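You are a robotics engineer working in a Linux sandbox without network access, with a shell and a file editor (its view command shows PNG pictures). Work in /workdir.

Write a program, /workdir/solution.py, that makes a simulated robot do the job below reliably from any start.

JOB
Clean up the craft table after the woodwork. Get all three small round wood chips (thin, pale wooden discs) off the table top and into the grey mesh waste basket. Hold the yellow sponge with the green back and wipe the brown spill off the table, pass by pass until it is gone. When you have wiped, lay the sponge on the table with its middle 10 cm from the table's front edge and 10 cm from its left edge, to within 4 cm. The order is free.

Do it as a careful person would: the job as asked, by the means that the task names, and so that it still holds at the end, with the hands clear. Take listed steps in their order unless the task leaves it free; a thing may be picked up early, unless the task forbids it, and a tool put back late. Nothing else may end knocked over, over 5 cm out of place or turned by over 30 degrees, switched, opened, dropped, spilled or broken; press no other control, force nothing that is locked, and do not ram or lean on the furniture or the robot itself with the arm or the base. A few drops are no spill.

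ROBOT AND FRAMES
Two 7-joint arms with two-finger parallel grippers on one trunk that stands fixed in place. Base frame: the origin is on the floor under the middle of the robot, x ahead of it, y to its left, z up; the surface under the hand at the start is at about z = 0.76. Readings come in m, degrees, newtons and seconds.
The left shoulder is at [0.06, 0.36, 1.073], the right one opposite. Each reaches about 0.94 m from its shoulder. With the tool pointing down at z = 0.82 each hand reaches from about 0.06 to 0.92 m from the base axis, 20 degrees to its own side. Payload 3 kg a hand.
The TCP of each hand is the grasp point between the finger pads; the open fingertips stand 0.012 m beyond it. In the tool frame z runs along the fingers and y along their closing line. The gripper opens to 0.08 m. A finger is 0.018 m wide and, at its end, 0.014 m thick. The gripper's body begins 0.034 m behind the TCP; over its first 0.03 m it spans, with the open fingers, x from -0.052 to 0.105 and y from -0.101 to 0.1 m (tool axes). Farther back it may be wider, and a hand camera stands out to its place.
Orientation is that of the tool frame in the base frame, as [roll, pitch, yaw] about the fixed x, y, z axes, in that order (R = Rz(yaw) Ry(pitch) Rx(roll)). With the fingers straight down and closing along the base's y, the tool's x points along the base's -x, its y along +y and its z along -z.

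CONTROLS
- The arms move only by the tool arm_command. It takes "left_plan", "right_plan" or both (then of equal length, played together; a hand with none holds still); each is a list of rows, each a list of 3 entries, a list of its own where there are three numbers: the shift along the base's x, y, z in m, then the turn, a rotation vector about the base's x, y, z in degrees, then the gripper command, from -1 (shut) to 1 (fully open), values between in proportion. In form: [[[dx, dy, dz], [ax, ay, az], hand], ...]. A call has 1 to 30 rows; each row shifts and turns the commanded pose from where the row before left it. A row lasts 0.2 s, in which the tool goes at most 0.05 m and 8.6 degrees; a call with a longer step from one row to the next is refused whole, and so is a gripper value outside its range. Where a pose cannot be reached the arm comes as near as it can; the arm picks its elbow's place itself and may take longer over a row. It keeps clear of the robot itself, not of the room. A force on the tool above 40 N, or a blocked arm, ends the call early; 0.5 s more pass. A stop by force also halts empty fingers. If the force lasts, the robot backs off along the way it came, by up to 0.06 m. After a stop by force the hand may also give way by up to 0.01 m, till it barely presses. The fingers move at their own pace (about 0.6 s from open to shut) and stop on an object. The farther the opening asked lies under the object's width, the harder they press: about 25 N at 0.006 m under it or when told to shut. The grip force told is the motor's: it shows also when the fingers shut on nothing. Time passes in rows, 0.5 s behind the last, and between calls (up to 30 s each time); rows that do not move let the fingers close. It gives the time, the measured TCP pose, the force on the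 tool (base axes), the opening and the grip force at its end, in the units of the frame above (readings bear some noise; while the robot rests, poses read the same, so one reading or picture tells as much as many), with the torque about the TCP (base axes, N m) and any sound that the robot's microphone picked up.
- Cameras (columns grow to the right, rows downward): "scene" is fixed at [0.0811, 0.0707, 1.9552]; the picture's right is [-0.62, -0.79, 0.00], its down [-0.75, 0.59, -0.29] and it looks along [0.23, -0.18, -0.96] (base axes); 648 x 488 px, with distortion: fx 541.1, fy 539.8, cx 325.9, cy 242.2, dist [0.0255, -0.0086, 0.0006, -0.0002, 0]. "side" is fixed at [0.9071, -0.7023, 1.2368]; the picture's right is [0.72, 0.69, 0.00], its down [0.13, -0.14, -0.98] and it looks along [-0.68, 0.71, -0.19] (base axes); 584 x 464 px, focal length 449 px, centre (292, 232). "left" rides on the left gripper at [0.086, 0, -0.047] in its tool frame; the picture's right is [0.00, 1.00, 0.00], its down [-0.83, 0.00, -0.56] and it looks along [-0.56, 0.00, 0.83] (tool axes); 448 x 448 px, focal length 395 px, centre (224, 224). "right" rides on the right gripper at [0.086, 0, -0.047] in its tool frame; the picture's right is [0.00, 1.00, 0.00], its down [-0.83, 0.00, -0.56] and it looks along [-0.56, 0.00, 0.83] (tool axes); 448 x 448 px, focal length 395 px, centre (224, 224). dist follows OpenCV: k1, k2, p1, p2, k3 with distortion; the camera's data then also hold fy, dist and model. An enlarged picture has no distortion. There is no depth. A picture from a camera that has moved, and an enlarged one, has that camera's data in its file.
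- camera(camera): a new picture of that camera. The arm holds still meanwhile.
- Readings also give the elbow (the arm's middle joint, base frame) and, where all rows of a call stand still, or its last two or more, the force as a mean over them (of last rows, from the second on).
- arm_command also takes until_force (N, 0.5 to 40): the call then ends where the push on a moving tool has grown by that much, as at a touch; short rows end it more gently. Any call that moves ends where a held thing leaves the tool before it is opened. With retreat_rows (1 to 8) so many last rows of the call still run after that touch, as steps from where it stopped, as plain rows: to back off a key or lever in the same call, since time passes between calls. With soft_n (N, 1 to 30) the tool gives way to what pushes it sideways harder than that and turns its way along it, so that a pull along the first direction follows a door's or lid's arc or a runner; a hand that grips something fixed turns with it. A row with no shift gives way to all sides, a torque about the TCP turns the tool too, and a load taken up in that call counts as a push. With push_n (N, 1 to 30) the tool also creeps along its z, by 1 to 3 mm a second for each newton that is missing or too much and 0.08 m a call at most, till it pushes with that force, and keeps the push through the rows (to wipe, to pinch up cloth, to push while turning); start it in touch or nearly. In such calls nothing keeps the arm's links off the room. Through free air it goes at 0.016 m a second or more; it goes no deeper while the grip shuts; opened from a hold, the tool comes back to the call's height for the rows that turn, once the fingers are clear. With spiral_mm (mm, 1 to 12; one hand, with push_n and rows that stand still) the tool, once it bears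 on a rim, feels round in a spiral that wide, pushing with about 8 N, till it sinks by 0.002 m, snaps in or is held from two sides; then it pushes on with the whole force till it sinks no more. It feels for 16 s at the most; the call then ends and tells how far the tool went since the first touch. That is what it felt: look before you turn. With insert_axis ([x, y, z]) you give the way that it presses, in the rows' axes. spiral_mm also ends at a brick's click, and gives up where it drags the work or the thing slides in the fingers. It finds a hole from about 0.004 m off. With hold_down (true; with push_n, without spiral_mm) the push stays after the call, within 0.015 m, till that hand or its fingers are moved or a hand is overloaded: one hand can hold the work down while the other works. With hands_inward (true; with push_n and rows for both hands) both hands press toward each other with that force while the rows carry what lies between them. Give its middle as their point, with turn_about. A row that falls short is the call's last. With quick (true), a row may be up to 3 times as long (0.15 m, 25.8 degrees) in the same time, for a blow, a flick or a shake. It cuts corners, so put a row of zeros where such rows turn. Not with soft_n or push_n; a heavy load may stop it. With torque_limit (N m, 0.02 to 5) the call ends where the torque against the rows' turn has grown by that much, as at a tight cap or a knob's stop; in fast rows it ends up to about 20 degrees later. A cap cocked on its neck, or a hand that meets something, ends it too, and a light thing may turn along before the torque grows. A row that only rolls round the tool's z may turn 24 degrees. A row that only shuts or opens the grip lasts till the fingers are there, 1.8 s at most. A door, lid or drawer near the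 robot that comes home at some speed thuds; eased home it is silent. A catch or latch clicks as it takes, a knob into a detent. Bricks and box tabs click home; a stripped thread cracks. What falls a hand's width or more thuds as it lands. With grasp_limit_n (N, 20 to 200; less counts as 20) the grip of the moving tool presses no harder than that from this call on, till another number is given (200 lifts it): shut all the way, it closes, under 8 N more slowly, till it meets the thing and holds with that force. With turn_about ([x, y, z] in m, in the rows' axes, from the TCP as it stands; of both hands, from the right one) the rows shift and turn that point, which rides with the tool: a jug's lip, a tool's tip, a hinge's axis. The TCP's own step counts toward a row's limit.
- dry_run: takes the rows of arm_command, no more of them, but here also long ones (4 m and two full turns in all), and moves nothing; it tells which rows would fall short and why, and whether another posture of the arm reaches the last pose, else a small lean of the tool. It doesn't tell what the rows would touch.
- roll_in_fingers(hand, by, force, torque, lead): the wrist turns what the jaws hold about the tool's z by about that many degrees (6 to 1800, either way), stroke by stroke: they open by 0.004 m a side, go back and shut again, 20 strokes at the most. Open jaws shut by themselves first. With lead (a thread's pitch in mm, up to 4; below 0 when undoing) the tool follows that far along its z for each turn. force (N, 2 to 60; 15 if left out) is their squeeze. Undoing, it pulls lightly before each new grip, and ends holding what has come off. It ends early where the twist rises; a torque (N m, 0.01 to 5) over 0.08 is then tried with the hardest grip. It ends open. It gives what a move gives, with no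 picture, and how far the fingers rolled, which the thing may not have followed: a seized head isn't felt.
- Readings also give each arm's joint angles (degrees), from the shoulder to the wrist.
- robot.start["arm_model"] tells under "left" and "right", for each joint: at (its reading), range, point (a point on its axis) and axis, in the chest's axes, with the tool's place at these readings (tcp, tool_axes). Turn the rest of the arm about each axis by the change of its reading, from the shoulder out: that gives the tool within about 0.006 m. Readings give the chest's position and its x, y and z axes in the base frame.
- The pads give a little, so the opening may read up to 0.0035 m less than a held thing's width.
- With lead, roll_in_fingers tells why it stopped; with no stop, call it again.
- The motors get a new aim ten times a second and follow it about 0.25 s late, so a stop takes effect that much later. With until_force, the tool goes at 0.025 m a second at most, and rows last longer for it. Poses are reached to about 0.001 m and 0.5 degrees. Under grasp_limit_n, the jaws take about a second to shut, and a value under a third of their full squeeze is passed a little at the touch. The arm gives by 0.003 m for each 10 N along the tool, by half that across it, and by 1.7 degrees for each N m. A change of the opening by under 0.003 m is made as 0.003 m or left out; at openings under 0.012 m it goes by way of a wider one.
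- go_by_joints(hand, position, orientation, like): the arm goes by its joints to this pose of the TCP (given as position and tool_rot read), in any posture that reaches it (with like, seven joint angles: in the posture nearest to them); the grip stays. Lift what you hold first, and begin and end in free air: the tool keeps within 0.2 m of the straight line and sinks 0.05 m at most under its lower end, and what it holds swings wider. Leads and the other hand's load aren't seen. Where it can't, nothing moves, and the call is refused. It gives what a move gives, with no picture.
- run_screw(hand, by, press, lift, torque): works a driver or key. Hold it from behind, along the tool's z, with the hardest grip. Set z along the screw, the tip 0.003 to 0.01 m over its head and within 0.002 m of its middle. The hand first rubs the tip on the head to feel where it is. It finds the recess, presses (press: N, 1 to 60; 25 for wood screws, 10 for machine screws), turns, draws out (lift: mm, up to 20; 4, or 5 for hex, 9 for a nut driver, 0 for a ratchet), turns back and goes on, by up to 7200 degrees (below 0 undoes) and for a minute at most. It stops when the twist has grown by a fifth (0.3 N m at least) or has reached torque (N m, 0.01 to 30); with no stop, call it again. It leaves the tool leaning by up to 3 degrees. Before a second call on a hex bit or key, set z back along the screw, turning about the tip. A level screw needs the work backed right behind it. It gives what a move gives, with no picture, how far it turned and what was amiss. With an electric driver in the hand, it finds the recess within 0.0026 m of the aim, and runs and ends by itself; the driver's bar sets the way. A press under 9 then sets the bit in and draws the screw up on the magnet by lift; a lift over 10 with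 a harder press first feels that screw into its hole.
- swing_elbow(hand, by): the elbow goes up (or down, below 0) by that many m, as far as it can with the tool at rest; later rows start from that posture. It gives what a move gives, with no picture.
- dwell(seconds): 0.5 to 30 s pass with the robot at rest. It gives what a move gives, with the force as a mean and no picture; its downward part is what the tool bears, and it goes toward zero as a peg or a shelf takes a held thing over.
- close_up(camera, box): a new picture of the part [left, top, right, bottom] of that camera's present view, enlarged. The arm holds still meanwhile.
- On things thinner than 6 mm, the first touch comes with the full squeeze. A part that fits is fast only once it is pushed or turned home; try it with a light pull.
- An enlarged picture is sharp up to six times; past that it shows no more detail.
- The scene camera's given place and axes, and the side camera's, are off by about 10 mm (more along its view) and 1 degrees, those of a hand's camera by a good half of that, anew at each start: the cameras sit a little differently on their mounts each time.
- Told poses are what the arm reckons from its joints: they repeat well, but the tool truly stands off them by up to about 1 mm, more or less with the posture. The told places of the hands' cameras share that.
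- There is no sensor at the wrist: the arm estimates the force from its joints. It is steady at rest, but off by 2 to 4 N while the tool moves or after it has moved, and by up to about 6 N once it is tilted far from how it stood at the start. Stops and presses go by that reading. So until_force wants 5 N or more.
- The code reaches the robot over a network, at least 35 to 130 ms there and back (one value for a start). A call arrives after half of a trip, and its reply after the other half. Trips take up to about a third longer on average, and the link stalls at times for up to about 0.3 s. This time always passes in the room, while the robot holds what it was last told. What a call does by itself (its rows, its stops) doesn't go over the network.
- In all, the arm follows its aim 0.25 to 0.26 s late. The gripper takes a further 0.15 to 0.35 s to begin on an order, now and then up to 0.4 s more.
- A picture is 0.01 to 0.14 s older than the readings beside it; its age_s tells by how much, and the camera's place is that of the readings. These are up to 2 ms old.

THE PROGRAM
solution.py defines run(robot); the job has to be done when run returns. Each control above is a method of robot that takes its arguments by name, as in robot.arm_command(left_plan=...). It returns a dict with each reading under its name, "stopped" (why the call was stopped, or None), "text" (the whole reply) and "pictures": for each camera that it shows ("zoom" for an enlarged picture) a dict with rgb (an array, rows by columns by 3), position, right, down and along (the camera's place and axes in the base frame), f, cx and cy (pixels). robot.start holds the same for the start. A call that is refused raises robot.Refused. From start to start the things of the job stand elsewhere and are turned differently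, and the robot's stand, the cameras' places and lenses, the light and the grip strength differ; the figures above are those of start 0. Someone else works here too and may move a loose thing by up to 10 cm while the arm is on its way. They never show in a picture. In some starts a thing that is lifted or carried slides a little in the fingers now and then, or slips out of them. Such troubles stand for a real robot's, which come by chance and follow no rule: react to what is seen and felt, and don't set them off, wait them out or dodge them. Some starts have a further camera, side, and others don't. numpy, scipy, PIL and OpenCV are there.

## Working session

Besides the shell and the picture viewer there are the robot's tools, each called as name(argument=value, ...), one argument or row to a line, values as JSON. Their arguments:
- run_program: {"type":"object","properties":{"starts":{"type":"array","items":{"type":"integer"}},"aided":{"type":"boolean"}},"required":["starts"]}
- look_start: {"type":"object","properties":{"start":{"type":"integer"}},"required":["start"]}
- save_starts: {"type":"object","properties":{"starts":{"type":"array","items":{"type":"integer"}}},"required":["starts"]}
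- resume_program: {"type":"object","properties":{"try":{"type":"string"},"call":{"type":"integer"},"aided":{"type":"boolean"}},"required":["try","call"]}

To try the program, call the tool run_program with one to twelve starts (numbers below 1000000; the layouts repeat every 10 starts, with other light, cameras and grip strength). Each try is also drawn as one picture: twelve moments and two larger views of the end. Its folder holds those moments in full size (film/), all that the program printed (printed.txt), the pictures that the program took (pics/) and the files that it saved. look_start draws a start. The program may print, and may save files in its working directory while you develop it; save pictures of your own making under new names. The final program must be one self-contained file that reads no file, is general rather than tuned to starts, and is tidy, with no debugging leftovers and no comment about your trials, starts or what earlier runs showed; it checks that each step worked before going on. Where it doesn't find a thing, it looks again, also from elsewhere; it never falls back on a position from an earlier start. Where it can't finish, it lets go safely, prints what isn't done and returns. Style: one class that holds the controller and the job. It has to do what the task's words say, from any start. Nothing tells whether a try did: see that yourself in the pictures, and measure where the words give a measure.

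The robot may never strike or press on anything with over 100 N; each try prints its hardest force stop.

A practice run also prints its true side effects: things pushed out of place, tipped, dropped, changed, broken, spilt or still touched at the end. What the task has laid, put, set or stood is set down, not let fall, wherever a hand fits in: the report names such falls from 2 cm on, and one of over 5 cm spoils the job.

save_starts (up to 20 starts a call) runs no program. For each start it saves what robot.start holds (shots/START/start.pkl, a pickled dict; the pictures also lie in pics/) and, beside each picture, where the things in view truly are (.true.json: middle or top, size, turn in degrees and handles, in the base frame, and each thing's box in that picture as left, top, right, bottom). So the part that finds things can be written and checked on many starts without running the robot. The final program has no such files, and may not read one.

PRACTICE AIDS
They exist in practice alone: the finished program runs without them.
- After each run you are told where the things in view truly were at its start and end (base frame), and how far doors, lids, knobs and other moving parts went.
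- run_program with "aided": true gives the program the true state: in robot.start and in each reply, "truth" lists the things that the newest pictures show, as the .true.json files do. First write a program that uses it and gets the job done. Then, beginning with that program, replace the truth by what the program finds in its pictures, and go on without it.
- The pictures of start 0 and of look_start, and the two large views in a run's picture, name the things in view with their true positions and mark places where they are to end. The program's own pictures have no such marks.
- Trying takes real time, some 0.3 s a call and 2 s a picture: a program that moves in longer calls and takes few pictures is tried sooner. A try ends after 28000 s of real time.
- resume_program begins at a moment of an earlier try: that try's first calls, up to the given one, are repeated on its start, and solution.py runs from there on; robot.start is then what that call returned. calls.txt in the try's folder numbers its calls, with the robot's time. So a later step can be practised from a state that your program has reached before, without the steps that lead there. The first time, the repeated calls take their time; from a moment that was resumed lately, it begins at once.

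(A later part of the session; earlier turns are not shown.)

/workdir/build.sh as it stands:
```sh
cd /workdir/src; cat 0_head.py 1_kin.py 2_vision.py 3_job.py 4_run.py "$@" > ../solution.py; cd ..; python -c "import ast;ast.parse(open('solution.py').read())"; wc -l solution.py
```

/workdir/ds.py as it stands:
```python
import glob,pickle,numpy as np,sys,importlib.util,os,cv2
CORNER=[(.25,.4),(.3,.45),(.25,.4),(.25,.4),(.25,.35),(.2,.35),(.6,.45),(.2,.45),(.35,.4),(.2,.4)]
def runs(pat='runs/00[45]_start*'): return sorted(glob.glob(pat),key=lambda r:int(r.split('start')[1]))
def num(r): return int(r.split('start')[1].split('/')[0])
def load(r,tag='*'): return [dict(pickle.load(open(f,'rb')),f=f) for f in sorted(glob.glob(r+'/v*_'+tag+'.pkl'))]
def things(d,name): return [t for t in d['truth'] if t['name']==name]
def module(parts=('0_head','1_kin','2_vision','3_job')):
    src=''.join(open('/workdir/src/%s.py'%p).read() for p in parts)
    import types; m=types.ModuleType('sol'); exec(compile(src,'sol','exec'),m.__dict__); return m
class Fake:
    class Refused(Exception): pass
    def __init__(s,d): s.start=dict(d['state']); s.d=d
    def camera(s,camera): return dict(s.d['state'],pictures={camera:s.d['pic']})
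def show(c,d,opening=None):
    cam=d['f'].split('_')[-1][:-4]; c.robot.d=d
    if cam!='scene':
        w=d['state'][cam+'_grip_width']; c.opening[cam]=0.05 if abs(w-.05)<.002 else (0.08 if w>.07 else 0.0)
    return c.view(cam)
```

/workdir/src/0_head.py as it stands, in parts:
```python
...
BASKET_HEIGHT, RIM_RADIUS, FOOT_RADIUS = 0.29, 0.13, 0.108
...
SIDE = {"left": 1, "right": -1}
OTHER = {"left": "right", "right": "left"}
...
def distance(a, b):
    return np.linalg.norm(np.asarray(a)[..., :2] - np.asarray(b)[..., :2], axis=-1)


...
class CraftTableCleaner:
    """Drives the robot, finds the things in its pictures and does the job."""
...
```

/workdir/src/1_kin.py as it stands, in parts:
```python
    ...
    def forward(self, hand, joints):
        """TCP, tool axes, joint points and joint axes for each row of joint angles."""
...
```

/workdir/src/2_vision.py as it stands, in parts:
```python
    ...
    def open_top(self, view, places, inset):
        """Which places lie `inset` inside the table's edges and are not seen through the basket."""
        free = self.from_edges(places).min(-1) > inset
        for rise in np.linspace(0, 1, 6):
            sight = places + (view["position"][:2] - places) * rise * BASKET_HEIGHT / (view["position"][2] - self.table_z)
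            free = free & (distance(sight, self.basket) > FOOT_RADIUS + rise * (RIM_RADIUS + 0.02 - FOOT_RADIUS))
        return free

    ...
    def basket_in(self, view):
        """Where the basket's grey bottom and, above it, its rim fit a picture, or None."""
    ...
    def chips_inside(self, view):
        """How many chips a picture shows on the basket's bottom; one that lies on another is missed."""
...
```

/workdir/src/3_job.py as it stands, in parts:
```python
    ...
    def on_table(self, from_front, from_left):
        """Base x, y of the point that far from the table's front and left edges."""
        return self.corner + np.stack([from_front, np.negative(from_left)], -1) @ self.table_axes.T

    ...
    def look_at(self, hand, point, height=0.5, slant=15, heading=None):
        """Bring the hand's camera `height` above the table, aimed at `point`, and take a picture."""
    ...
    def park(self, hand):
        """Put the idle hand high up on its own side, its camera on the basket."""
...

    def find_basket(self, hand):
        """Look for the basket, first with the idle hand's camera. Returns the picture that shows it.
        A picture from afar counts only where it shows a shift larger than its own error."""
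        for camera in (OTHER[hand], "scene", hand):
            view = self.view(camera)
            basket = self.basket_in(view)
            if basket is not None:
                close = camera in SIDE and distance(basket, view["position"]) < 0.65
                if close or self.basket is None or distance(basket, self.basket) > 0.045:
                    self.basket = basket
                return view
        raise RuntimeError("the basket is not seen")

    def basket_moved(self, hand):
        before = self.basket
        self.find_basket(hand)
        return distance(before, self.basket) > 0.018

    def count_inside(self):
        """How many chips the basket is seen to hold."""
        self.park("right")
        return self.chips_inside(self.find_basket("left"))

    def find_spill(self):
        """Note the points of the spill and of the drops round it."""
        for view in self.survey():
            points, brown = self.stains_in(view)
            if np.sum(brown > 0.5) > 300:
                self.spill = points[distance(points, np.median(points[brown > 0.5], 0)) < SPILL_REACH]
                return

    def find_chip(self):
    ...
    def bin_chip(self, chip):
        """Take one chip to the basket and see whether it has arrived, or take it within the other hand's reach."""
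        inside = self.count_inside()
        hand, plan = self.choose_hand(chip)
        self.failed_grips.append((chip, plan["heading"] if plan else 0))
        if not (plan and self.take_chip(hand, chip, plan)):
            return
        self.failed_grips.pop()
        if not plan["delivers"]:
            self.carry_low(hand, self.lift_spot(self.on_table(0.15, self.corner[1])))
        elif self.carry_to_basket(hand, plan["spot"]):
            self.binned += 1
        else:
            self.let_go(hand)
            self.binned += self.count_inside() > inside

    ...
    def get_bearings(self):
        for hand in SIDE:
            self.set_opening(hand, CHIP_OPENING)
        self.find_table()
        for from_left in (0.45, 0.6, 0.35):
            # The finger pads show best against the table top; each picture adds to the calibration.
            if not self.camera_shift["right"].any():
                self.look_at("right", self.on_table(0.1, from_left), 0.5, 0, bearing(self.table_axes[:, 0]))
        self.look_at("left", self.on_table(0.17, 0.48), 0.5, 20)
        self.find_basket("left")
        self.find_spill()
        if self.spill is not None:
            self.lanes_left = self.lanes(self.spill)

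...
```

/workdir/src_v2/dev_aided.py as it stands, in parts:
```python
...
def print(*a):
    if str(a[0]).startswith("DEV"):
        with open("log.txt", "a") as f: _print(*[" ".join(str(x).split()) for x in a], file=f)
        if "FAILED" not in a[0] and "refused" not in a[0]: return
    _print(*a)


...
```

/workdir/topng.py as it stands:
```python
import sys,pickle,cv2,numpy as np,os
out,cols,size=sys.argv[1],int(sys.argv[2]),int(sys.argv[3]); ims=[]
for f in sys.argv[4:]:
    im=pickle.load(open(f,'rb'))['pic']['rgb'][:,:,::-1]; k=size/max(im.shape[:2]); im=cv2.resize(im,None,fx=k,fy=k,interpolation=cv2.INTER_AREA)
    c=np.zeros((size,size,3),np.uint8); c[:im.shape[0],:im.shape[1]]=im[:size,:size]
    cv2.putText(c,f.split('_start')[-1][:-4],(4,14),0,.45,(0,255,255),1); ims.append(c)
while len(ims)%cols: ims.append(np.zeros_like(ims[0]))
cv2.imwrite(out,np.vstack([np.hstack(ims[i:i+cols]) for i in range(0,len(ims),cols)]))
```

```bash
cd /workdir && for n in 43 47 48 49; do echo "== $n"; grep -E "choose_hand|take_chip|carry_|STOP|REFUSED|RAISED" runs/009_start$n/log.txt | grep -v "as much as" | sed -E 's/joints: \[[^]]*\], //; s/back: [^]]*\], //; s/top: [^]]*\], //' | cut -c1-200 | head -14; done
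```

```text
== 43
  34.7 choose_hand ([0.267, 0.184]) -> (right, {heading: -5.826, lean: 0.000, spot: [0.439, 0.146], margin: 0.100, delivers: True}) | L [0.388, 0.196, 1.187] 0.05 0.1
  59.0 take_chip (right, [0.267, 0.184], {heading: -5.826, lean: 0.000, spot: [0.439, 0.146], margin: 0.100, delivers: True}) -> True | L [0.36, 0.55, 1.36] 0.05 0.0
  61.8 carry_low (right, [0.439, 0.146]) -> True | L [0.36, 0.55, 1.36] 0.05 0.1
  70.4 carry_to_basket (right, [0.439, 0.146]) -> True | L [0.36, 0.55, 1.36] 0.05 0.1
  79.9 choose_hand ([0.38, -0.037]) -> (right, {heading: 45.240, lean: -10.000, spot: [0.419, 0.046], margin: 0.031, delivers: True}) | L [0.388, 0.196, 1.187] 0.05 0.0
 103.0 take_chip (right, [0.38, -0.037], {heading: 45.240, lean: -10.000, spot: [0.419, 0.046], margin: 0.031, delivers: True}) -> True | L [0.36, 0.55, 1.36] 0.05 0.1
 105.3 carry_low (right, [0.419, 0.046]) -> True | L [0.36, 0.55, 1.36] 0.05 0.0
 113.0 carry_to_basket (right, [0.419, 0.046]) -> True | L [0.36, 0.55, 1.36] 0.05 0.1
 122.6 choose_hand ([0.473, -0.034]) -> (right, {heading: 38.327, lean: -10.000, spot: [0.479, 0.046], margin: 0.035, delivers: True}) | L [0.388, 0.196, 1.188] 0.05 0.0
 138.0 take_chip (right, [0.473, -0.034], {heading: 38.327, lean: -10.000, spot: [0.479, 0.046], margin: 0.035, delivers: True}) -> False | L [0.36, 0.55, 1.36] 0.05 0.1
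 150.8 choose_hand ([0.474, -0.033]) -> (right, {heading: 98.336, lean: -10.000, spot: [0.479, 0.046], margin: 0.034, delivers: True}) | L [0.388, 0.196, 1.187] 0.05 0.0
 166.0 take_chip (right, [0.474, -0.033], {heading: 98.336, lean: -10.000, spot: [0.479, 0.046], margin: 0.034, delivers: True}) -> False | L [0.36, 0.55, 1.36] 0.05 0.1
 177.9 choose_hand ([0.474, -0.033]) -> (right, {heading: 68.301, lean: -5.000, spot: [0.479, 0.046], margin: 0.019, delivers: True}) | L [0.388, 0.196, 1.188] 0.05 0.0
 192.6 take_chip (right, [0.474, -0.033], {heading: 68.301, lean: -5.000, spot: [0.479, 0.046], margin: 0.019, delivers: True}) -> False | L [0.36, 0.55, 1.36] 0.05 0.1
== 47
  32.1 choose_hand ([0.367, 0.136]) -> (right, {heading: 43.252, lean: 0.000, spot: [0.392, 0.154], margin: 0.094, delivers: True}) | L [0.339, 0.243, 1.187] 0.0501 0.1
  43.6 take_chip RAISED RuntimeError('the basket is not seen')
  54.3 choose_hand ([0.367, 0.136]) -> (right, {heading: 73.256, lean: 0.000, spot: [0.372, 0.133], margin: 0.095, delivers: True}) | L [0.34, 0.243, 1.188] 0.0501 0.2
  65.3 take_chip RAISED RuntimeError('the basket is not seen')
  75.5 choose_hand ([0.367, 0.135]) -> (right, {heading: 103.208, lean: 0.000, spot: [0.372, 0.133], margin: 0.094, delivers: True}) | L [0.34, 0.243, 1.188] 0.0501 0.0
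  86.4 take_chip RAISED RuntimeError('the basket is not seen')
  96.3 choose_hand ([0.325, 0.014]) -> (right, {heading: 39.658, lean: -15.000, spot: [0.353, 0.093], margin: 0.040, delivers: True}) | L [0.339, 0.243, 1.187] 0.0501 0.0
 107.9 take_chip RAISED RuntimeError('the basket is not seen')
 118.8 choose_hand ([0.325, 0.013]) -> (right, {heading: 69.609, lean: -5.000, spot: [0.353, 0.093], margin: 0.016, delivers: True}) | L [0.339, 0.243, 1.188] 0.0501 0.1
 131.8 take_chip (right, [0.325, 0.013], {heading: 69.609, lean: -5.000, spot: [0.353, 0.093], margin: 0.016, delivers: True}) -> False | L [0.36, 0.55, 1.36] 0.0501 0.1
 142.8 choose_hand ([0.325, 0.012]) -> (right, {heading: 114.562, lean: -10.000, spot: [0.353, 0.093], margin: 0.028, delivers: True}) | L [0.339, 0.244, 1.188] 0.0501 0.0
 155.8 take_chip RAISED RuntimeError('the basket is not seen')
 166.9 choose_hand ([0.371, -0.028]) -> (right, {heading: 46.909, lean: -10.000, spot: [0.353, 0.093], margin: -0.008, delivers: True}) | L [0.339, 0.243, 1.187] 0.0501 0.1
 180.1 take_chip (right, [0.371, -0.028], {heading: 46.909, lean: -10.000, spot: [0.353, 0.093], margin: -0.008, delivers: True}) -> False | L [0.36, 0.55, 1.36] 0.0501 0.1
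== 48
  29.3 choose_hand ([0.403, -0.013]) -> (right, {heading: 45.358, lean: 0.000, spot: [0.509, -0.01], margin: 0.092, delivers: True}) | L [0.497, 0.2, 1.187] 0.0499 0.1
  51.4 take_chip (right, [0.403, -0.013], {heading: 45.358, lean: 0.000, spot: [0.509, -0.01], margin: 0.092, delivers: True}) -> True | L [0.378, 0.55, 1.36] 0.0499 0.1
  53.7 carry_low (right, [0.509, -0.01]) -> True | L [0.378, 0.55, 1.36] 0.0499 0.0
  61.5 carry_to_basket (right, [0.509, -0.01]) -> True | L [0.378, 0.55, 1.36] 0.0499 0.1
  72.2 choose_hand ([0.533, -0.112]) -> (right, {heading: 27.690, lean: -5.000, spot: [0.549, -0.03], margin: 0.026, delivers: True}) | L [0.477, -0.031, 1.193] 0.0499 0.0
  94.2 take_chip (right, [0.533, -0.112], {heading: 27.690, lean: -5.000, spot: [0.549, -0.03], margin: 0.026, delivers: True}) -> True | L [0.375, 0.55, 1.36] 0.0499 0.1
  96.3 carry_low (right, [0.549, -0.03]) -> True | L [0.375, 0.55, 1.36] 0.0499 0.1
 103.8 carry_to_basket (right, [0.549, -0.03]) -> True | L [0.375, 0.55, 1.36] 0.0499 0.1
 114.6 choose_hand ([0.612, -0.151]) -> (right, {heading: 20.780, lean: -10.000, spot: [0.549, -0.03], margin: 0.016, delivers: True}) | L [0.477, -0.031, 1.193] 0.0499 0.0
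 128.2 take_chip (right, [0.612, -0.151], {heading: 20.780, lean: -10.000, spot: [0.549, -0.03], margin: 0.016, delivers: True}) -> False | L [0.375, 0.55, 1.359] 0.0499 0.0
 141.5 choose_hand ([0.612, -0.151]) -> (right, {heading: 95.726, lean: -10.000, spot: [0.549, -0.03], margin: 0.015, delivers: True}) | L [0.476, -0.032, 1.194] 0.0499 0.1
 155.4 take_chip (right, [0.612, -0.151], {heading: 95.726, lean: -10.000, spot: [0.549, -0.03], margin: 0.015, delivers: True}) -> False | L [0.378, 0.55, 1.36] 0.0499 0.0
 169.3 choose_hand ([0.612, -0.151]) -> (right, {heading: -69.300, lean: 8.000, spot: [0.549, -0.03], margin: 0.007, delivers: True}) | L [0.477, -0.03, 1.194] 0.0499 0.1
 193.2 take_chip (right, [0.612, -0.151], {heading: -69.300, lean: 8.000, spot: [0.549, -0.03], margin: 0.007, delivers: True}) -> True | L [0.379, 0.55, 1.36] 0.0499 0.1
== 49
  32.6 choose_hand ([0.228, -0.012]) -> (right, {heading: 4.273, lean: 0.000, spot: [0.358, -0.012], margin: 0.100, delivers: True}) | L [0.345, 0.198, 1.188] 0.0499 0.2
  57.8 take_chip (right, [0.228, -0.012], {heading: 4.273, lean: 0.000, spot: [0.358, -0.012], margin: 0.100, delivers: True}) -> True | L [0.36, 0.55, 1.36] 0.0499 0.1
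  60.4 carry_low (right, [0.358, -0.012]) -> True | L [0.36, 0.55, 1.36] 0.0499 0.1
  69.5 carry_to_basket (right, [0.358, -0.012]) -> True | L [0.36, 0.55, 1.36] 0.0499 0.1
  79.8 choose_hand ([0.399, 0.114]) -> (right, {heading: 54.377, lean: 0.000, spot: [0.397, 0.108], margin: 0.100, delivers: True}) | L [0.345, 0.198, 1.188] 0.0499 0.2
 103.5 take_chip (right, [0.399, 0.114], {heading: 54.377, lean: 0.000, spot: [0.397, 0.108], margin: 0.100, delivers: True}) -> True | L [0.36, 0.55, 1.36] 0.0499 0.1
 105.3 carry_low (right, [0.397, 0.108]) -> True | L [0.36, 0.55, 1.36] 0.0499 0.1
 114.8 carry_to_basket (right, [0.397, 0.108]) -> True | L [0.36, 0.55, 1.36] 0.0499 0.1
 127.1 choose_hand ([0.399, -0.093]) -> (right, {heading: 38.155, lean: 0.000, spot: [0.398, -0.092], margin: 0.094, delivers: True}) | L [0.336, -0.025, 1.194] 0.0499 0.1
 149.7 take_chip (right, [0.399, -0.093], {heading: 38.155, lean: 0.000, spot: [0.398, -0.092], margin: 0.094, delivers: True}) -> True | L [0.36, 0.55, 1.36] 0.0499 0.1
 151.4 carry_low (right, [0.398, -0.092]) -> True | L [0.36, 0.55, 1.36] 0.0499 0.0
 159.9 carry_to_basket (right, [0.398, -0.092]) -> True | L [0.36, 0.55, 1.36] 0.0499 0.0
```

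```bash
cd /workdir && python3 topng.py m.png 3 520 runs/009_start40/v025_x_left.pkl runs/009_start40/v026_x_scene.pkl runs/009_start40/v010_x_right.pkl; cat > b3.py <<'EOF'
import ds,glob,numpy as np,sys
for n in (47,48,49):
    r='runs/009_start%d'%n; last=None
    for d in ds.load(r):
        for t in ds.things(d,'waste paper basket'):
            p=np.array(t['middle'][:2])
            if last is None or np.linalg.norm(p-last)>0.0009: print(n,d['f'].split('/')[-1],d['state']['t'],t['middle'],t.get('turn'),d['state']['right_position'])
            last=p
EOF
python3 b3.py; for n in 43; do sed -n '/122.6 choose/,/138.0 take/p' runs/009_start$n/log.txt | cut -c1-150; done
```

```text
 122.6 choose_hand ([0.473, -0.034]) -> (right, {heading: 38.327, lean: -10.000, back: [0.0, 0.0], spot: [0.479, 0.046], top: [0.479, 0.046, 1.14], jo
 134.0 picture 80 left [0.992, -0.935, 7.099]
 134.0 basket_in (view) -> None | L [0.36, 0.55, 1.36] 0.05 0.0
 134.0 picture 81 scene [0.0, 0.0, 0.0]
 134.0 basket_in (view) -> [0.432, -0.262] | L [0.36, 0.55, 1.36] 0.05 0.0
 136.2 picture 83 right [1.409, 0.783, 1.44]
 136.2 chips_in (view, ([0.433, -0.074], [0.513, 0.006]), 0.001) -> ((0.115, [0.475, -0.03])) | L [0.36, 0.55, 1.36] 0.05 0.0
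 136.2 picture 84 left [-0.641, -1.489, 6.377]
 136.2 basket_in (view) -> None | L [0.36, 0.55, 1.36] 0.05 0.0
 136.2 picture 85 scene [0.0, 0.0, 0.0]
 136.2 basket_in (view) -> [0.432, -0.262] | L [0.36, 0.55, 1.36] 0.05 0.0
 138.0 picture 87 right [0.076, 0.108, 1.837]
 138.0 chips_in (view, ([0.435, -0.07], [0.515, 0.01]), 0.001) -> () | L [0.36, 0.55, 1.36] 0.05 0.1
 138.0 take_chip (right, [0.473, -0.034], {heading: 38.327, lean: -10.000, back: [0.0, 0.0], spot: [0.479, 0.046], top: [0.479, 0.046, 1.14], joints: Traceback (most recent call last):
  File "/workdir/b3.py", line 6, in <module>
    p=np.array(t['middle'][:2])
               ~^^^^^^^^^^
KeyError: 'middle'
```

View /workdir/m.png

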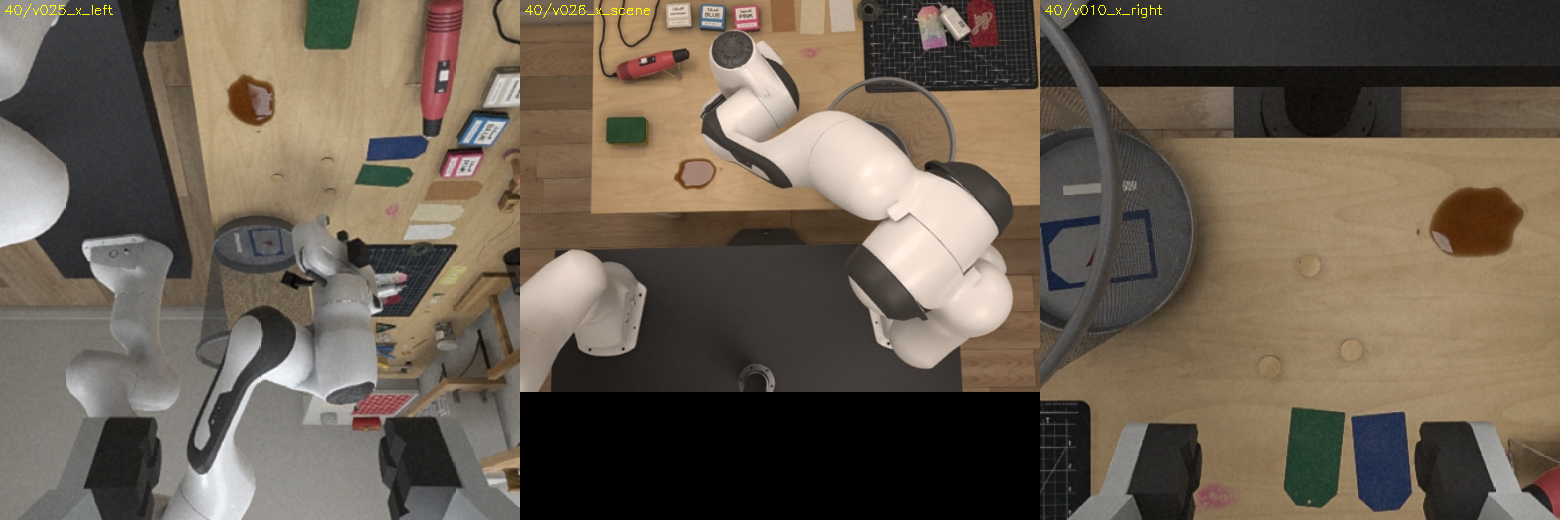

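```bash
cd /workdir && cat > b3.py <<'EOF'
import ds,glob,numpy as np,sys
for n in (47,48,49):
    r='runs/009_start%d'%n; last=None
    for d in ds.load(r):
        for t in ds.things(d,'waste paper basket'):
            k=[k for k in t if 'middle' in k or 'centre' in k or 'center' in k or 'pos' in k][0]
            p=np.array(t[k][:2])
            if last is None or np.linalg.norm(p-last)>0.0009: print(n,d['f'].split('/')[-1],d['state']['t'],t[k],d['state']['right_position'])
            last=p
EOF
python3 b3.py; for n in 43 47 48; do grep -B1 -E "chips_in .* -> \(\) " runs/009_start$n/log.txt | grep "picture.*right" | head -3; done;  sed -n '/FULL/,$p' runs/009_start49/log.txt | head -32 | cut -c1-170
```

```text
47 v005_x_left.pkl 8.6 [0.324, -0.226, 0.905] [0.3599, -0.6601, 1.36]
48 v005_x_left.pkl 7.1 [0.493, -0.333, 0.905] [0.3599, -0.6596, 1.3597]
48 v136_x_left.pkl 201.5 [0.493, -0.335, 0.905] [0.486, -0.3559, 1.0941]
49 v005_x_left.pkl 8.3 [0.312, -0.443, 0.905] [0.3603, -0.6603, 1.3602]
49 v025_x_left.pkl 45.5 [0.319, -0.436, 0.905] [0.3577, -0.0117, 0.9192]
49 v028_x_right.pkl 47.3 [0.322, -0.433, 0.905] [0.2271, -0.0121, 0.8927]
49 v032_x_right.pkl 49.1 [0.325, -0.429, 0.905] [0.2234, -0.0104, 0.8111]
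 138.0 picture 87 right [0.076, 0.108, 1.837]
 166.0 picture 104 right [1.809, 0.47, 1.533]
 192.6 picture 117 right [1.706, 0.47, 1.327]
 131.8 picture 72 right [0.246, 6.118, -6.417]
 180.1 picture 99 right [0.246, 6.118, -6.417]
 276.4 picture 150 right [0.246, 6.118, -6.417]
 128.2 picture 89 right [-1.902, 2.561, 3.411]
 155.4 picture 108 right [-1.751, 2.789, 4.168]
 230.6 picture 154 right [-1.747, 3.267, 5.306]
 165.5 FULL SURVEY
 170.2 picture 107 left [4.765, -0.357, 7.288]
 170.2 chips_in (view, ([0.196, -0.195], [0.662, 0.41]), 0.001) -> ((0.026, [0.55, 0.166])) | L [0.345, 0.198, 1.188] 0.0499 0.0
 170.2 sponge_in (view) -> ([0.378, 0.298], 26.565) | L [0.345, 0.198, 1.188] 0.0499 0.0
 172.4 picture 109 left [3.861, -0.712, 6.79]
 172.4 chips_in (view, ([0.196, -0.51], [0.662, 0.29]), 0.001) -> () | L [0.336, -0.024, 1.194] 0.0499 0.1
 172.4 sponge_in (view) -> None | L [0.336, -0.024, 1.194] 0.0499 0.1
 174.8 picture 111 left [4.686, -0.407, 6.675]
 174.8 chips_in (view, ([0.196, -0.295], [0.662, 0.41]), 0.001) -> () | L [0.521, 0.099, 1.177] 0.0499 0.1
 174.8 sponge_in (view) -> ([0.379, 0.296], 26.565) | L [0.521, 0.099, 1.177] 0.0499 0.1
 178.3 picture 113 left [3.273, -0.699, 6.637]
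 178.3 chips_in (view, ([0.196, -0.616], [0.662, 0.184]), 0.001) -> () | L [0.32, -0.192, 1.182] 0.0499 0.0
 178.3 sponge_in (view) -> None | L [0.32, -0.192, 1.182] 0.0499 0.0
 180.6 picture 115 left [4.229, -0.115, 6.759]
 180.6 chips_in (view, ([0.196, -0.738], [0.662, 0.062]), 0.001) -> () | L [0.433, -0.173, 1.206] 0.0499 0.0
 180.6 sponge_in (view) -> None | L [0.433, -0.173, 1.206] 0.0499 0.0
 189.6 picture 118 right [-1.003, 2.736, 4.378]
 189.6 chips_in (view, ([0.196, -0.912], [0.662, -0.16]), 0.001) -> () | L [0.36, 0.551, 1.36] 0.0499 0.1
 189.6 sponge_in (view) -> None | L [0.36, 0.551, 1.36] 0.0499 0.1
 192.7 picture 120 right [-0.062, 2.675, 3.862]
 192.7 chips_in (view, ([0.196, -0.912], [0.662, -0.296]), 0.001) -> () | L [0.361, 0.551, 1.36] 0.0499 0.0
 192.7 sponge_in (view) -> None | L [0.361, 0.551, 1.36] 0.0499 0.0
 204.7 picture 124 left [4.169, -0.124, 7.026]
 204.7 sponge_in (view) -> ([0.379, 0.298], 26.162) | L [0.345, 0.198, 1.187] 0.0799 0.1
 204.7 inspect ([0.306, 0.298]) -> ([0.379, 0.298], 26.162) | L [0.345, 0.198, 1.187] 0.0799 0.1
 204.7 picture 125 right [0.224, 2.546, 4.269]
 204.7 basket_in (view) -> [0.321, -0.427] | L [0.345, 0.198, 1.187] 0.0799 0.1
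 204.7 plan_work (([0.379, 0.298], [0.306, 0.298], [0.38, 0.266], [0.381, 0.047], [0.354, 0.266], [0.355, 0.047], [0.327, 0.266], [0.328, 0.047])) -> (0.250, -30.000) | L
 204.7 plan_grip (([0.379, 0.298], 26.162), -30.000, 0.250) -> {heading: 26.162, lean: -30.000, top: [0.433, 0.287, 1.14], joints: [2.171, -15.132, 0.691, 123.284, 14.347
 208.9 picture 128 left [4.169, -0.124, 7.026]
 208.9 sponge_in (view) -> ([0.378, 0.3], 26.565) | L [0.437, 0.327, 0.899] 0.0799 0.1
 210.1 picture 130 left [4.169, -0.124, 7.026]
```

```bash
cd /workdir && cat > b4.py <<'EOF'
import ds,glob,numpy as np,sys
m=ds.module(); np.set_printoptions(precision=3,suppress=True,linewidth=200)
D=ds.load('runs/009_start49'); c=m.CraftTableCleaner(ds.Fake(D[0]))
for d in D[:16]:
    b=[t for t in ds.things(d,'waste paper basket')]
    q=np.array(d['state']['right_joint angles'])[None]
    tcp,tool,pts,hin=c.forward('right',q)
    print(d['f'][-16:],q[0],[v for k,v in b[0].items() if 'middle' in k] if b else None,'elbow',pts[0,3],'h1',hin[0,1])
print(c.model['right']['point'],c.model['right']['axis'])
EOF
python3 b4.py; python3 topng.py m.png 4 450 runs/009_start49/v025_x_left.pkl runs/009_start43/v087_x_right.pkl runs/009_start47/v072_x_right.pkl runs/009_start48/v089_x_right.pkl; ls runs/009_start49/film | head -20
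```

```text
/v005_x_left.pkl [ -44.2  -15.5   -2.9   91.7    4.7  107.2 -121.8] [] elbow [ 0.053 -0.359  1.399] h1 [0.697 0.717 0.   ]
/v007_x_left.pkl [ -44.2  -15.4   -2.9   91.6    4.7  107.2 -121.8] [] elbow [ 0.054 -0.36   1.399] h1 [0.697 0.717 0.   ]
v010_x_right.pkl [ 19.1  -2.2  14.7 105.2  19.3 105.7  33.7] [] elbow [ 0.117 -0.318  1.392] h1 [-0.327  0.945  0.   ]
/v013_x_left.pkl [ -45.   -15.4   -2.3   91.6    5.   107.3 -121.8] [] elbow [ 0.055 -0.359  1.399] h1 [0.707 0.707 0.   ]
v014_x_right.pkl [ -45.   -15.4   -2.3   91.6    5.   107.3 -121.8] [] elbow [ 0.055 -0.359  1.399] h1 [0.707 0.707 0.   ]
/v017_x_left.pkl [ -52.2   -5.7   -0.1   81.6    1.   105.5 -151.7] [] elbow [ 0.091 -0.4    1.396] h1 [0.79  0.613 0.   ]
/v020_x_left.pkl [ -52.2   -5.7   -0.1   81.6    1.   105.5 -151.8] [] elbow [ 0.091 -0.4    1.396] h1 [0.79  0.613 0.   ]
v021_x_right.pkl [ -52.2   -5.7   -0.1   81.6    1.   105.5 -151.8] [] elbow [ 0.091 -0.4    1.396] h1 [0.79  0.613 0.   ]
/v025_x_left.pkl [ 52.1  -0.6  -2.6 144.8  -0.2  35.9  45.6] [] elbow [ 0.112 -0.3    1.39 ] h1 [-0.789  0.614  0.   ]
v026_x_scene.pkl [ 52.1  -0.6  -2.6 144.8  -0.2  35.9  45.6] [] elbow [ 0.112 -0.3    1.39 ] h1 [-0.789  0.614  0.   ]
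v028_x_right.pkl [ 58.1  -7.5   6.6 158.9   1.7  28.2  58.8] [] elbow [ 0.073 -0.321  1.397] h1 [-0.849  0.528  0.   ]
/v029_x_left.pkl [ 58.1  -7.5   6.6 158.9   1.7  28.2  58.8] [] elbow [ 0.073 -0.321  1.397] h1 [-0.849  0.528  0.   ]
v030_x_scene.pkl [ 58.1  -7.5   6.6 158.9   1.7  28.2  58.8] [] elbow [ 0.073 -0.321  1.397] h1 [-0.849  0.528  0.   ]
v032_x_right.pkl [ 62.9   8.7   1.8 157.9  -0.6  13.7  61. ] [] elbow [ 0.117 -0.244  1.373] h1 [-0.89   0.456  0.   ]
/v041_x_left.pkl [ 20.  -59.4 -29.7 156.8 -25.7  80.2  25.4] [] elbow [-0.147 -0.479  1.296] h1 [-0.342  0.94   0.   ]
v042_x_scene.pkl [ 20.  -59.4 -29.7 156.8 -25.7  80.2  25.4] [] elbow [-0.147 -0.479  1.296] h1 [-0.342  0.94   0.   ]
[[0.06, -0.36, 0.0], [0.06, -0.36, 0.0], [0.0071, -0.3802, 0.3109], [0.0785, -0.3416, 0.3255], [0.391, -0.1701, 0.4904], [0.391, -0.1701, 0.4904], [0.4682, -0.1283, 0.3833]] [[0.0, 0.0, 1.0], [-0.3564, 0.9343, 0.0], [-0.1675, -0.0639, 0.9838], [-0.4716, 0.8815, -0.0231], [0.8578, 0.4647, 0.2198], [-0.4763, 0.8793, -0.0001], [-0.0014, -0.0009, -1.0]]
00_0s.png
01_29s.png
02_46s.png
03_67s.png
04_81s.png
05_101s.png
06_120s.png
07_140s.png
08_158s.png
09_205s.png
10_243s.png
11_295s.png
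```

View /workdir/m.png

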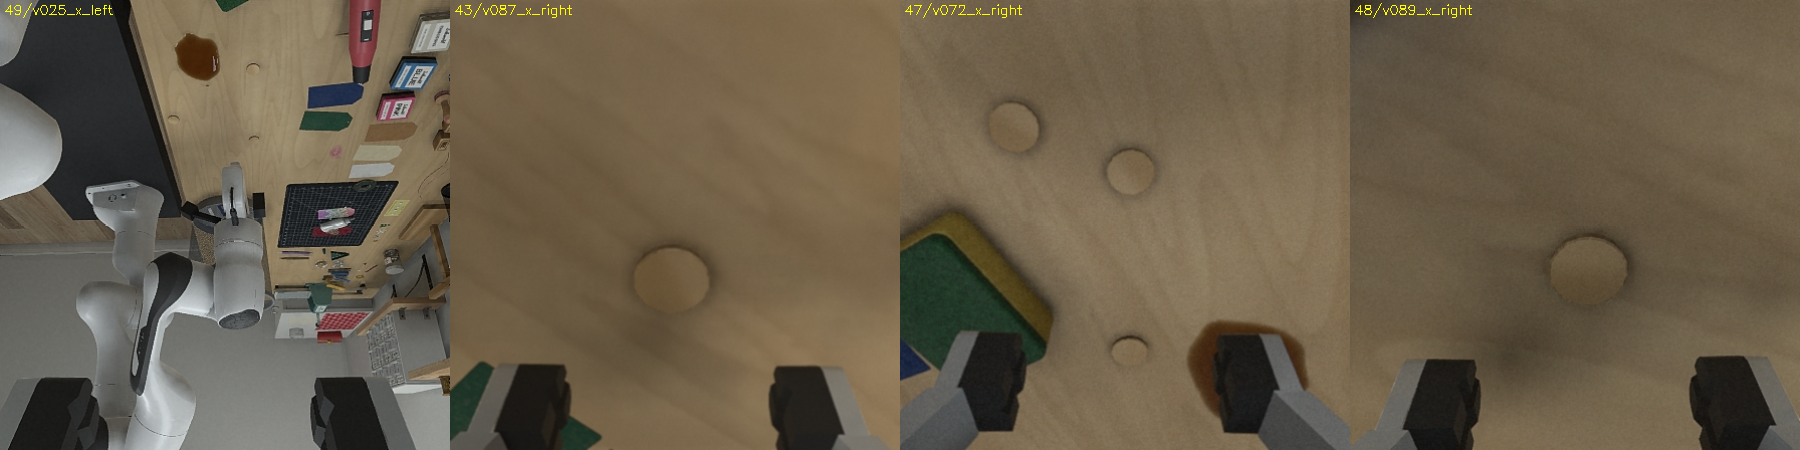

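```bash
cd /workdir && grep -E "choose_hand|take_chip|carry_|STOP|REFUSED|RAISED|feel" runs/009_start42/log.txt | grep -v "basket is not" | sed -E 's/joints: \[[^]]*\], //; s/back: [^]]*\], //; s/top: [^]]*\], //' | cut -c1-220 | head -16; for n in 40 41 42 43 44 45 46 47 48 49; do echo "== $n"; sed -n '/FULL/,/inspect/p' runs/009_start$n/log.txt | grep chips_in | head -7 | sed -E 's/.*-> //; s/ \| L.*//' | tr '\n' ' ' | cut -c1-600; echo; done; grep -h REFUSED runs/009_start*/log.txt | cut -c1-200 | head
```

```text
  32.3 choose_hand ([0.258, 0.132]) -> (right, {heading: -6.947, lean: 0.000, spot: [0.397, 0.031], margin: 0.064, delivers: True}) | L [0.388, 0.201, 1.187] 0.05 0.1
  56.8 choose_hand ([0.258, 0.132]) -> (right, {heading: 173.024, lean: 0.000, spot: [0.397, 0.031], margin: 0.064, delivers: True}) | L [0.388, 0.2, 1.188] 0.05 0.0
  77.9 choose_hand ([0.258, 0.132]) -> (right, {heading: 23.025, lean: 0.000, spot: [0.397, 0.031], margin: 0.064, delivers: True}) | L [0.388, 0.2, 1.188] 0.05 0.1
 101.0 choose_hand ([0.452, 0.004]) -> (right, {heading: 42.849, lean: 0.000, spot: [0.457, 0.01], margin: 0.058, delivers: True}) | L [0.388, 0.201, 1.187] 0.05 0.0
 123.1 choose_hand ([0.453, 0.003]) -> (right, {heading: 72.706, lean: 0.000, spot: [0.457, 0.01], margin: 0.057, delivers: True}) | L [0.388, 0.2, 1.187] 0.05 0.0
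 145.0 choose_hand ([0.453, 0.004]) -> (right, {heading: 12.783, lean: 0.000, spot: [0.457, 0.01], margin: 0.058, delivers: True}) | L [0.388, 0.201, 1.187] 0.05 0.0
 168.2 choose_hand ([0.431, -0.073]) -> (right, {heading: 37.727, lean: -15.000, spot: [0.477, 0.01], margin: 0.026, delivers: True}) | L [0.388, 0.2, 1.187] 0.05 0.1
 192.8 choose_hand ([0.436, -0.072]) -> (right, {heading: 97.377, lean: -10.000, spot: [0.477, 0.01], margin: 0.015, delivers: True}) | L [0.371, -0.023, 1.193] 0.05 0.1
 215.1 choose_hand ([0.43, -0.071]) -> (right, {heading: 68.037, lean: -5.000, spot: [0.477, 0.01], margin: 0.001, delivers: True}) | L [0.388, 0.201, 1.187] 0.05 0.0
 262.6 choose_hand ([0.236, -0.47]) -> (None, None) | L [0.36, 0.55, 1.36] 0.05 0.0
 341.4 feel (left, [0.468, 0.29, 0.787], 0.005) -> False | L [0.468, 0.29, 0.786] 0.0799 0.0
 349.1 STOP 184 arm_command stopped in row 11 (left hand): the force on the tool changed by as much as was asked; the commanded pose now lies on the row's line, as far along as t [-1.4, 1.7, 2.4] [0.3669, 0.2677, 0.7859]
 349.1 feel (left, [0.367, 0.268, 0.779], 0.003) -> True | L [0.367, 0.268, 0.786] 0.044 5.6
 361.1 STOP 189 arm_command stopped in row 10 (left hand): the force on the tool changed by as much as was asked; the commanded pose now lies on the row's line, as far along as t [-1.5, 1.5, 1.3] [0.3424, 0.2674, 0.7887]
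 361.1 feel (left, [0.343, 0.268, 0.779], 0.003) -> True | L [0.342, 0.267, 0.789] 0.044 5.8
 373.4 STOP 194 arm_command stopped in row 12 (left hand): the force on the tool changed by as much as was asked; the commanded pose now lies on the row's line, as far along as t [-1.8, 0.4, 2.3] [0.3187, 0.2678, 0.7847]
== 40
((0.064, [0.488, 0.001]), (0.062, [0.506, -0.09]), (0.054, [0.395, -0.045])) ((0.061, [0.503, -0.091]), (0.054, [0.485, -0.001]), (0.048, [0.393, -0.045])) ((0.062, [0.505, -0.088]), (0.052, [0.488, 0.001]), (0.044, [0.395, -0.044])) ((0.055, [0.485, 0.0]), (0.044, [0.503, -0.09]), (0.031, [0.393, -0.045])) ((0.059, [0.486, 0.001]), (0.042, [0.505, -0.09]), (0.036, [0.394, -0.043])) () () 

== 41
((0.062, [0.543, 0.125]), (0.052, [0.504, -0.01])) ((0.062, [0.545, 0.125]), (0.048, [0.506, -0.011])) ((0.063, [0.542, 0.125]), (0.035, [0.503, -0.01])) ((0.057, [0.545, 0.126]), (0.041, [0.506, -0.011])) ((0.035, [0.506, -0.011])) () () 

== 42
((0.079, [0.258, 0.133]), (0.060, [0.452, 0.004])) ((0.061, [0.46, 0.005]), (0.048, [0.436, -0.072])) ((0.054, [0.431, -0.072]), (0.050, [0.453, 0.005])) ((0.077, [0.264, 0.133]), (0.046, [0.459, 0.004]), (0.035, [0.436, -0.073])) ((0.046, [0.436, -0.071])) () ((0.035, [0.238, -0.47])) 

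== 43
((0.064, [0.473, -0.033])) ((0.040, [0.471, -0.031])) ((0.062, [0.474, -0.033])) ((0.035, [0.471, -0.03])) ((0.055, [0.471, -0.031])) () () 

== 44
((0.066, [0.403, -0.118]), (0.066, [0.49, -0.036]), (0.058, [0.344, -0.017])) ((0.058, [0.49, -0.036]), (0.055, [0.403, -0.118]), (0.051, [0.343, -0.016])) ((0.073, [0.403, -0.119]), (0.072, [0.491, -0.037]), (0.070, [0.343, -0.018])) ((0.050, [0.403, -0.117]), (0.046, [0.491, -0.035]), (0.035, [0.343, -0.015])) ((0.069, [0.401, -0.118]), (0.066, [0.49, -0.036])) () () 

== 45
((0.060, [0.297, -0.043])) ((0.073, [0.31, -0.139]), (0.071, [0.3, -0.047]), (0.052, [0.27, -0.178])) ((0.078, [0.299, -0.043]), (0.076, [0.308, -0.134]), (0.051, [0.269, -0.171])) ((0.060, [0.3, -0.047]), (0.060, [0.31, -0.138]), (0.033, [0.27, -0.177])) () () () 

== 46
() () () () () () () 

== 47
((0.084, [0.367, 0.137]), (0.076, [0.325, 0.013])) ((0.063, [0.36, 0.138]), (0.056, [0.319, 0.016])) ((0.081, [0.365, 0.135]), (0.062, [0.322, 0.013])) ((0.046, [0.36, 0.138]), (0.044, [0.32, 0.018])) () () () 

== 48
() () () () () () () 

== 49
((0.026, [0.55, 0.166])) () () () () () () 

  28.6 REFUSED 17 go_by_joints it found no way there; nothing moved
```

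```bash
cd /workdir && grep -B1 "0.238, -0.47" runs/009_start42/log.txt | cut -c1-120; grep -m3 table_in runs/009_start42/log.txt | cut -c1-120; grep -B2 -A3 REFUSED runs/009_start*/log.txt | cut -c1-170; cat > b5.py <<'EOF'
import ds,glob,numpy as np,sys,cv2,re
m=ds.module()
L=open('runs/009_start42/log.txt').read().splitlines()
k=[i for i,l in enumerate(L) if '0.238, -0.47' in l][0]; n=int(L[k-1].split()[2])
d=ds.load('runs/009_start42','x_right'); d=[x for x in d if 'v%03d'%n in x['f']][0]
c=m.CraftTableCleaner(ds.Fake(ds.load('runs/009_start42','x_left')[0])) if 0 else None
im=np.ascontiguousarray(d['pic']['rgb'][:,:,::-1]); p=d['pic']
B=np.array([p['right'],p['down'],p['along']]); l=B@(np.array([.238,-.47,.764])-p['position']); u=l[:2]/l[2]*p['f']+224
im=cv2.resize(im,None,fx=2,fy=2); cv2.circle(im,tuple((u*2).astype(int).tolist()),34,(0,0,255),1); cv2.imwrite('m.png',im)
EOF
python3 b5.py
```

```text
 289.4 picture 151 right [1.278, -0.137, 0.516]
 289.4 chips_in (view, ([0.225, -0.913], [0.702, -0.139]), 0.001) -> ((0.028, [0.238, -0.472])) | L [0.36, 0.55, 1.36] 0
--
 321.9 picture 167 right [1.192, -0.003, 0.703]
 321.9 chips_in (view, ([0.225, -0.913], [0.702, -0.14]), 0.001) -> ((0.035, [0.238, -0.47])) | L [0.36, 0.55, 1.36] 0.0
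--
 417.3 picture 222 right [1.205, 0.015, 0.513]
 417.3 chips_in (view, ([0.225, -0.913], [0.702, -0.14]), 0.001) -> ((0.025, [0.238, -0.472])) | L [0.36, 0.55, 1.36] 0.
--
 449.2 picture 238 right [1.233, -0.221, 0.684]
 449.2 chips_in (view, ([0.225, -0.913], [0.702, -0.14]), 0.001) -> ((0.031, [0.238, -0.47])) | L [0.36, 0.55, 1.359] 0.
   7.7 table_in (view) -> ([0.251, 0.403], [[1.0, 0.013], [-0.013, 1.0]]) | L [0.414, 0.22, 1.302] 0.05 0.0
   9.4 table_in (view) -> ([0.252, 0.403], [[1.0, 0.013], [-0.013, 1.0]]) | L [0.405, 0.251, 1.182] 0.05 0.1
runs/009_start46/log.txt-  28.6 picture 16 right [-1.229, -3.858, 11.16]
runs/009_start46/log.txt-  28.6 basket_in (view) -> [0.723, -0.274] | L [0.629, 0.047, 1.207] 0.05 0.2
runs/009_start46/log.txt:  28.6 REFUSED 17 go_by_joints it found no way there; nothing moved
runs/009_start46/log.txt-  33.6 picture 20 left [-1.17, 9.575, -6.098]
runs/009_start46/log.txt-  33.6 stains_in (view) -> (array(5448, 2), array(5448,)) | L [0.698, 0.249, 1.193] 0.05 0.0
runs/009_start46/log.txt-  33.6 lanes (array(5293, 2)) -> (([0.717, 0.316], [0.717, 0.099]), ([0.694, 0.316], [0.694, 0.099]), ([0.67, 0.316], [0.67, 0.099])) | L [0.698,
```

View /workdir/m.png

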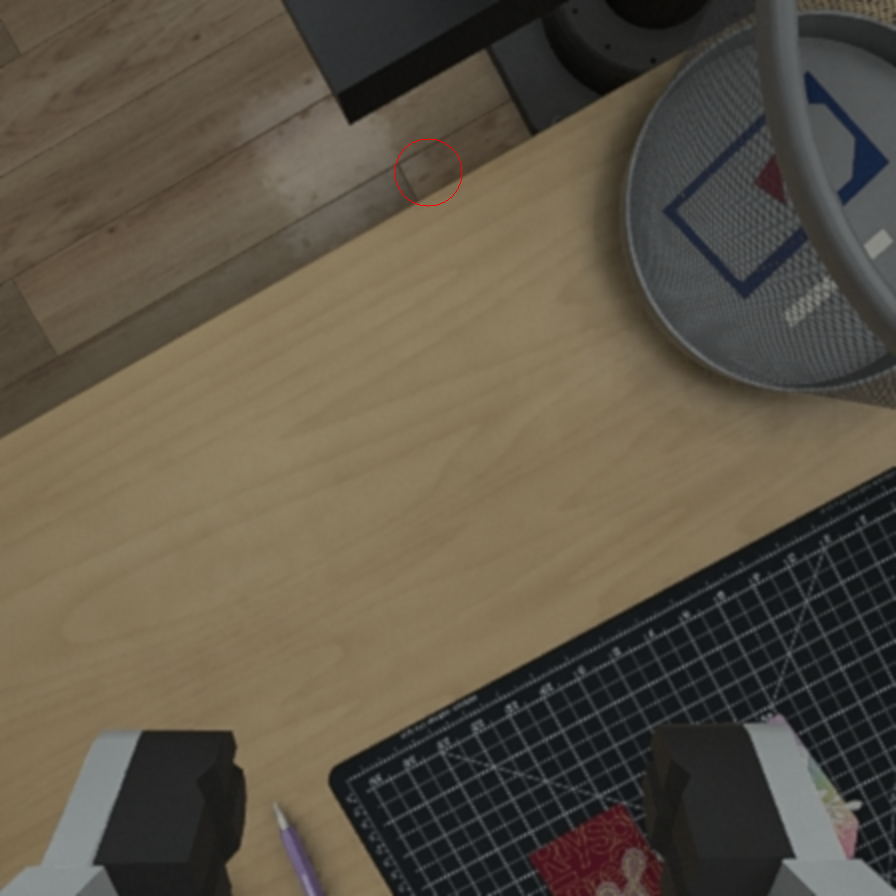

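```bash
cd /workdir && cat > b6.py <<'EOF'
import re,glob,numpy as np,sys,collections
TRUE={0:(.354,-.272),1:(.425,-.276),2:(.369,-.284),3:(.4,-.25),4:(.366,-.305),5:(.323,-.466),6:(.717,-.275),7:(.324,-.226),8:(.493,-.333),9:(.312,-.443)}
for d in sorted(glob.glob('runs/%s_start*'%sys.argv[1]),key=lambda d:int(d.split('start')[1])%10):
    n=int(d.split('start')[1]); L=open(d+'/log.txt').read().splitlines(); E=collections.defaultdict(list)
    for i,l in enumerate(L):
        if 'basket_in (view)' not in l: continue
        cam=L[i-1].split()[3]; m=re.search(r'-> \[(.*?), (.*?)\]',l)
        E[cam].append(np.linalg.norm(np.array([float(m[1]),float(m[2])])-TRUE[n%10])*1000 if m else np.nan)
    print(n,' | '.join('%s n=%d none=%d max=%s'%(k,len(v),np.isnan(v).sum(),'-' if np.isnan(v).all() else int(np.nanmax(v))) for k,v in sorted(E.items())), [l.split(None,3)[3] for l in L if 'picture' in l and 'right' in l][:2])
EOF
python3 b6.py 009
```

```text
40 left n=9 none=9 max=- | right n=20 none=9 max=3 | scene n=9 none=9 max=- ['right [0.0, 0.0, 0.0]', 'right [-1.46, -2.712, -7.115]']
41 left n=10 none=9 max=5 | right n=17 none=7 max=7 | scene n=9 none=7 max=25 ['right [0.0, 0.0, 0.0]', 'right [-0.043, -1.758, 12.378]']
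42 left n=9 none=9 max=- | right n=21 none=9 max=3 | scene n=9 none=9 max=- ['right [0.0, 0.0, 0.0]', 'right [1.501, -0.377, 0.871]']
43 left n=11 none=8 max=13 | right n=7 none=0 max=12 | scene n=8 none=0 max=34 ['right [0.0, 0.0, 0.0]', 'right [0.0, 0.0, 0.0]']
44 left n=12 none=12 max=- | right n=26 none=12 max=2 | scene n=12 none=12 max=- ['right [0.0, 0.0, 0.0]', 'right [0.0, 0.0, 0.0]']
45 left n=9 none=9 max=- | right n=20 none=9 max=3 | scene n=9 none=9 max=- ['right [0.0, 0.0, 0.0]', 'right [1.289, -1.66, 3.485]']
46 left n=9 none=6 max=4 | right n=6 none=0 max=6 | scene n=6 none=0 max=12 ['right [0.0, 0.0, 0.0]', 'right [-1.229, -3.858, 11.16]']
47 left n=15 none=11 max=6 | right n=18 none=6 max=4 | scene n=11 none=6 max=6 ['right [0.0, 0.0, 0.0]', 'right [1.26, 6.231, -6.515]']
48 left n=13 none=9 max=12 | right n=8 none=0 max=5 | scene n=9 none=0 max=8 ['right [0.0, 0.0, 0.0]', 'right [-2.676, 2.514, 4.097]']
49 left n=9 none=9 max=- | right n=6 none=0 max=18 | scene n=9 none=0 max=14 ['right [0.0, 0.0, 0.0]', 'right [-0.189, 3.071, 3.684]']
```

```bash
cd /workdir && cat > ed.py <<'EOF'
def sub(path, old, new):
    s=open(path).read()
    assert s.count(old)==1,(path,old,s.count(old))
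    open(path,'w').write(s.replace(old,new))
def between(path,a,b,new):
    s=open(path).read(); i=s.index(a); j=s.index(b,i)
    open(path,'w').write(s[:i]+new+s[j:])
H,K,V,J=['src/%s.py'%n for n in ('0_head','1_kin','2_vision','3_job')]
EOF
python3 - <<'EOF'
from ed import *
between(V,'        for rise in np.linspace(0, 1, 6):','        return free','''        eye = view["position"][2] - self.table_z
        for height in np.linspace(0, min(eye, BASKET_HEIGHT), 6):
            sight = places + (view["position"][:2] - places) * height / eye
            radius = np.interp(height, [0, BASKET_HEIGHT], [FOOT_RADIUS, RIM_RADIUS + 0.02])
            free = free & (distance(sight, self.basket) > radius)
''')
between(J,'    def find_basket(','    def find_spill(','''    def find_basket(self, hand):
        """Look for the basket, first with the idle hand's camera. Returns the picture that shows it, or None.
        A picture from afar counts only where it shows a shift larger than its own error."""
        for camera in (OTHER[hand], "scene", hand):
            view = self.view(camera)
            basket = self.basket_in(view)
            if basket is not None:
                close = camera in SIDE and distance(basket, view["position"]) < 0.65
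                if close or self.basket is None or distance(basket, self.basket) > 0.045:
                    self.basket = basket
                return view
        return None

    def basket_moved(self, hand):
        """Whether the basket shows at a new place while `hand` is at work; the arm may also hide it."""
        before = self.basket
        self.find_basket(hand)
        return distance(before, self.basket) > 0.018

    def count_inside(self):
        """Find the basket with no arm in the way. Returns how many chips it is seen to hold."""
        self.park("right")
        view = self.find_basket("left")
        if view is None:
            self.look_at("left", np.array([self.on_table(0.15, 0)[0], -0.2]), 0.6, 25)
            view = self.find_basket("left")
        if view is None:
            raise RuntimeError("the basket is not seen")
        return self.chips_inside(view)

''')
sub(J,'''        self.look_at("left", self.on_table(0.17, 0.48), 0.5, 20)
        self.find_basket("left")
        self.find_spill()''','''        self.count_inside()
        self.find_spill()''')
EOF
sed -n '/def get_bearings/,/def unfinished/p' src/3_job.py
```

```text
    def get_bearings(self):
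        for hand in SIDE:
            self.set_opening(hand, CHIP_OPENING)
        self.find_table()
        for from_left in (0.45, 0.6, 0.35):
            # The finger pads show best against the table top; each picture adds to the calibration.
            if not self.camera_shift["right"].any():
                self.look_at("right", self.on_table(0.1, from_left), 0.5, 0, bearing(self.table_axes[:, 0]))
        self.count_inside()
        self.find_spill()
        if self.spill is not None:
            self.lanes_left = self.lanes(self.spill)

    def unfinished(self):
```

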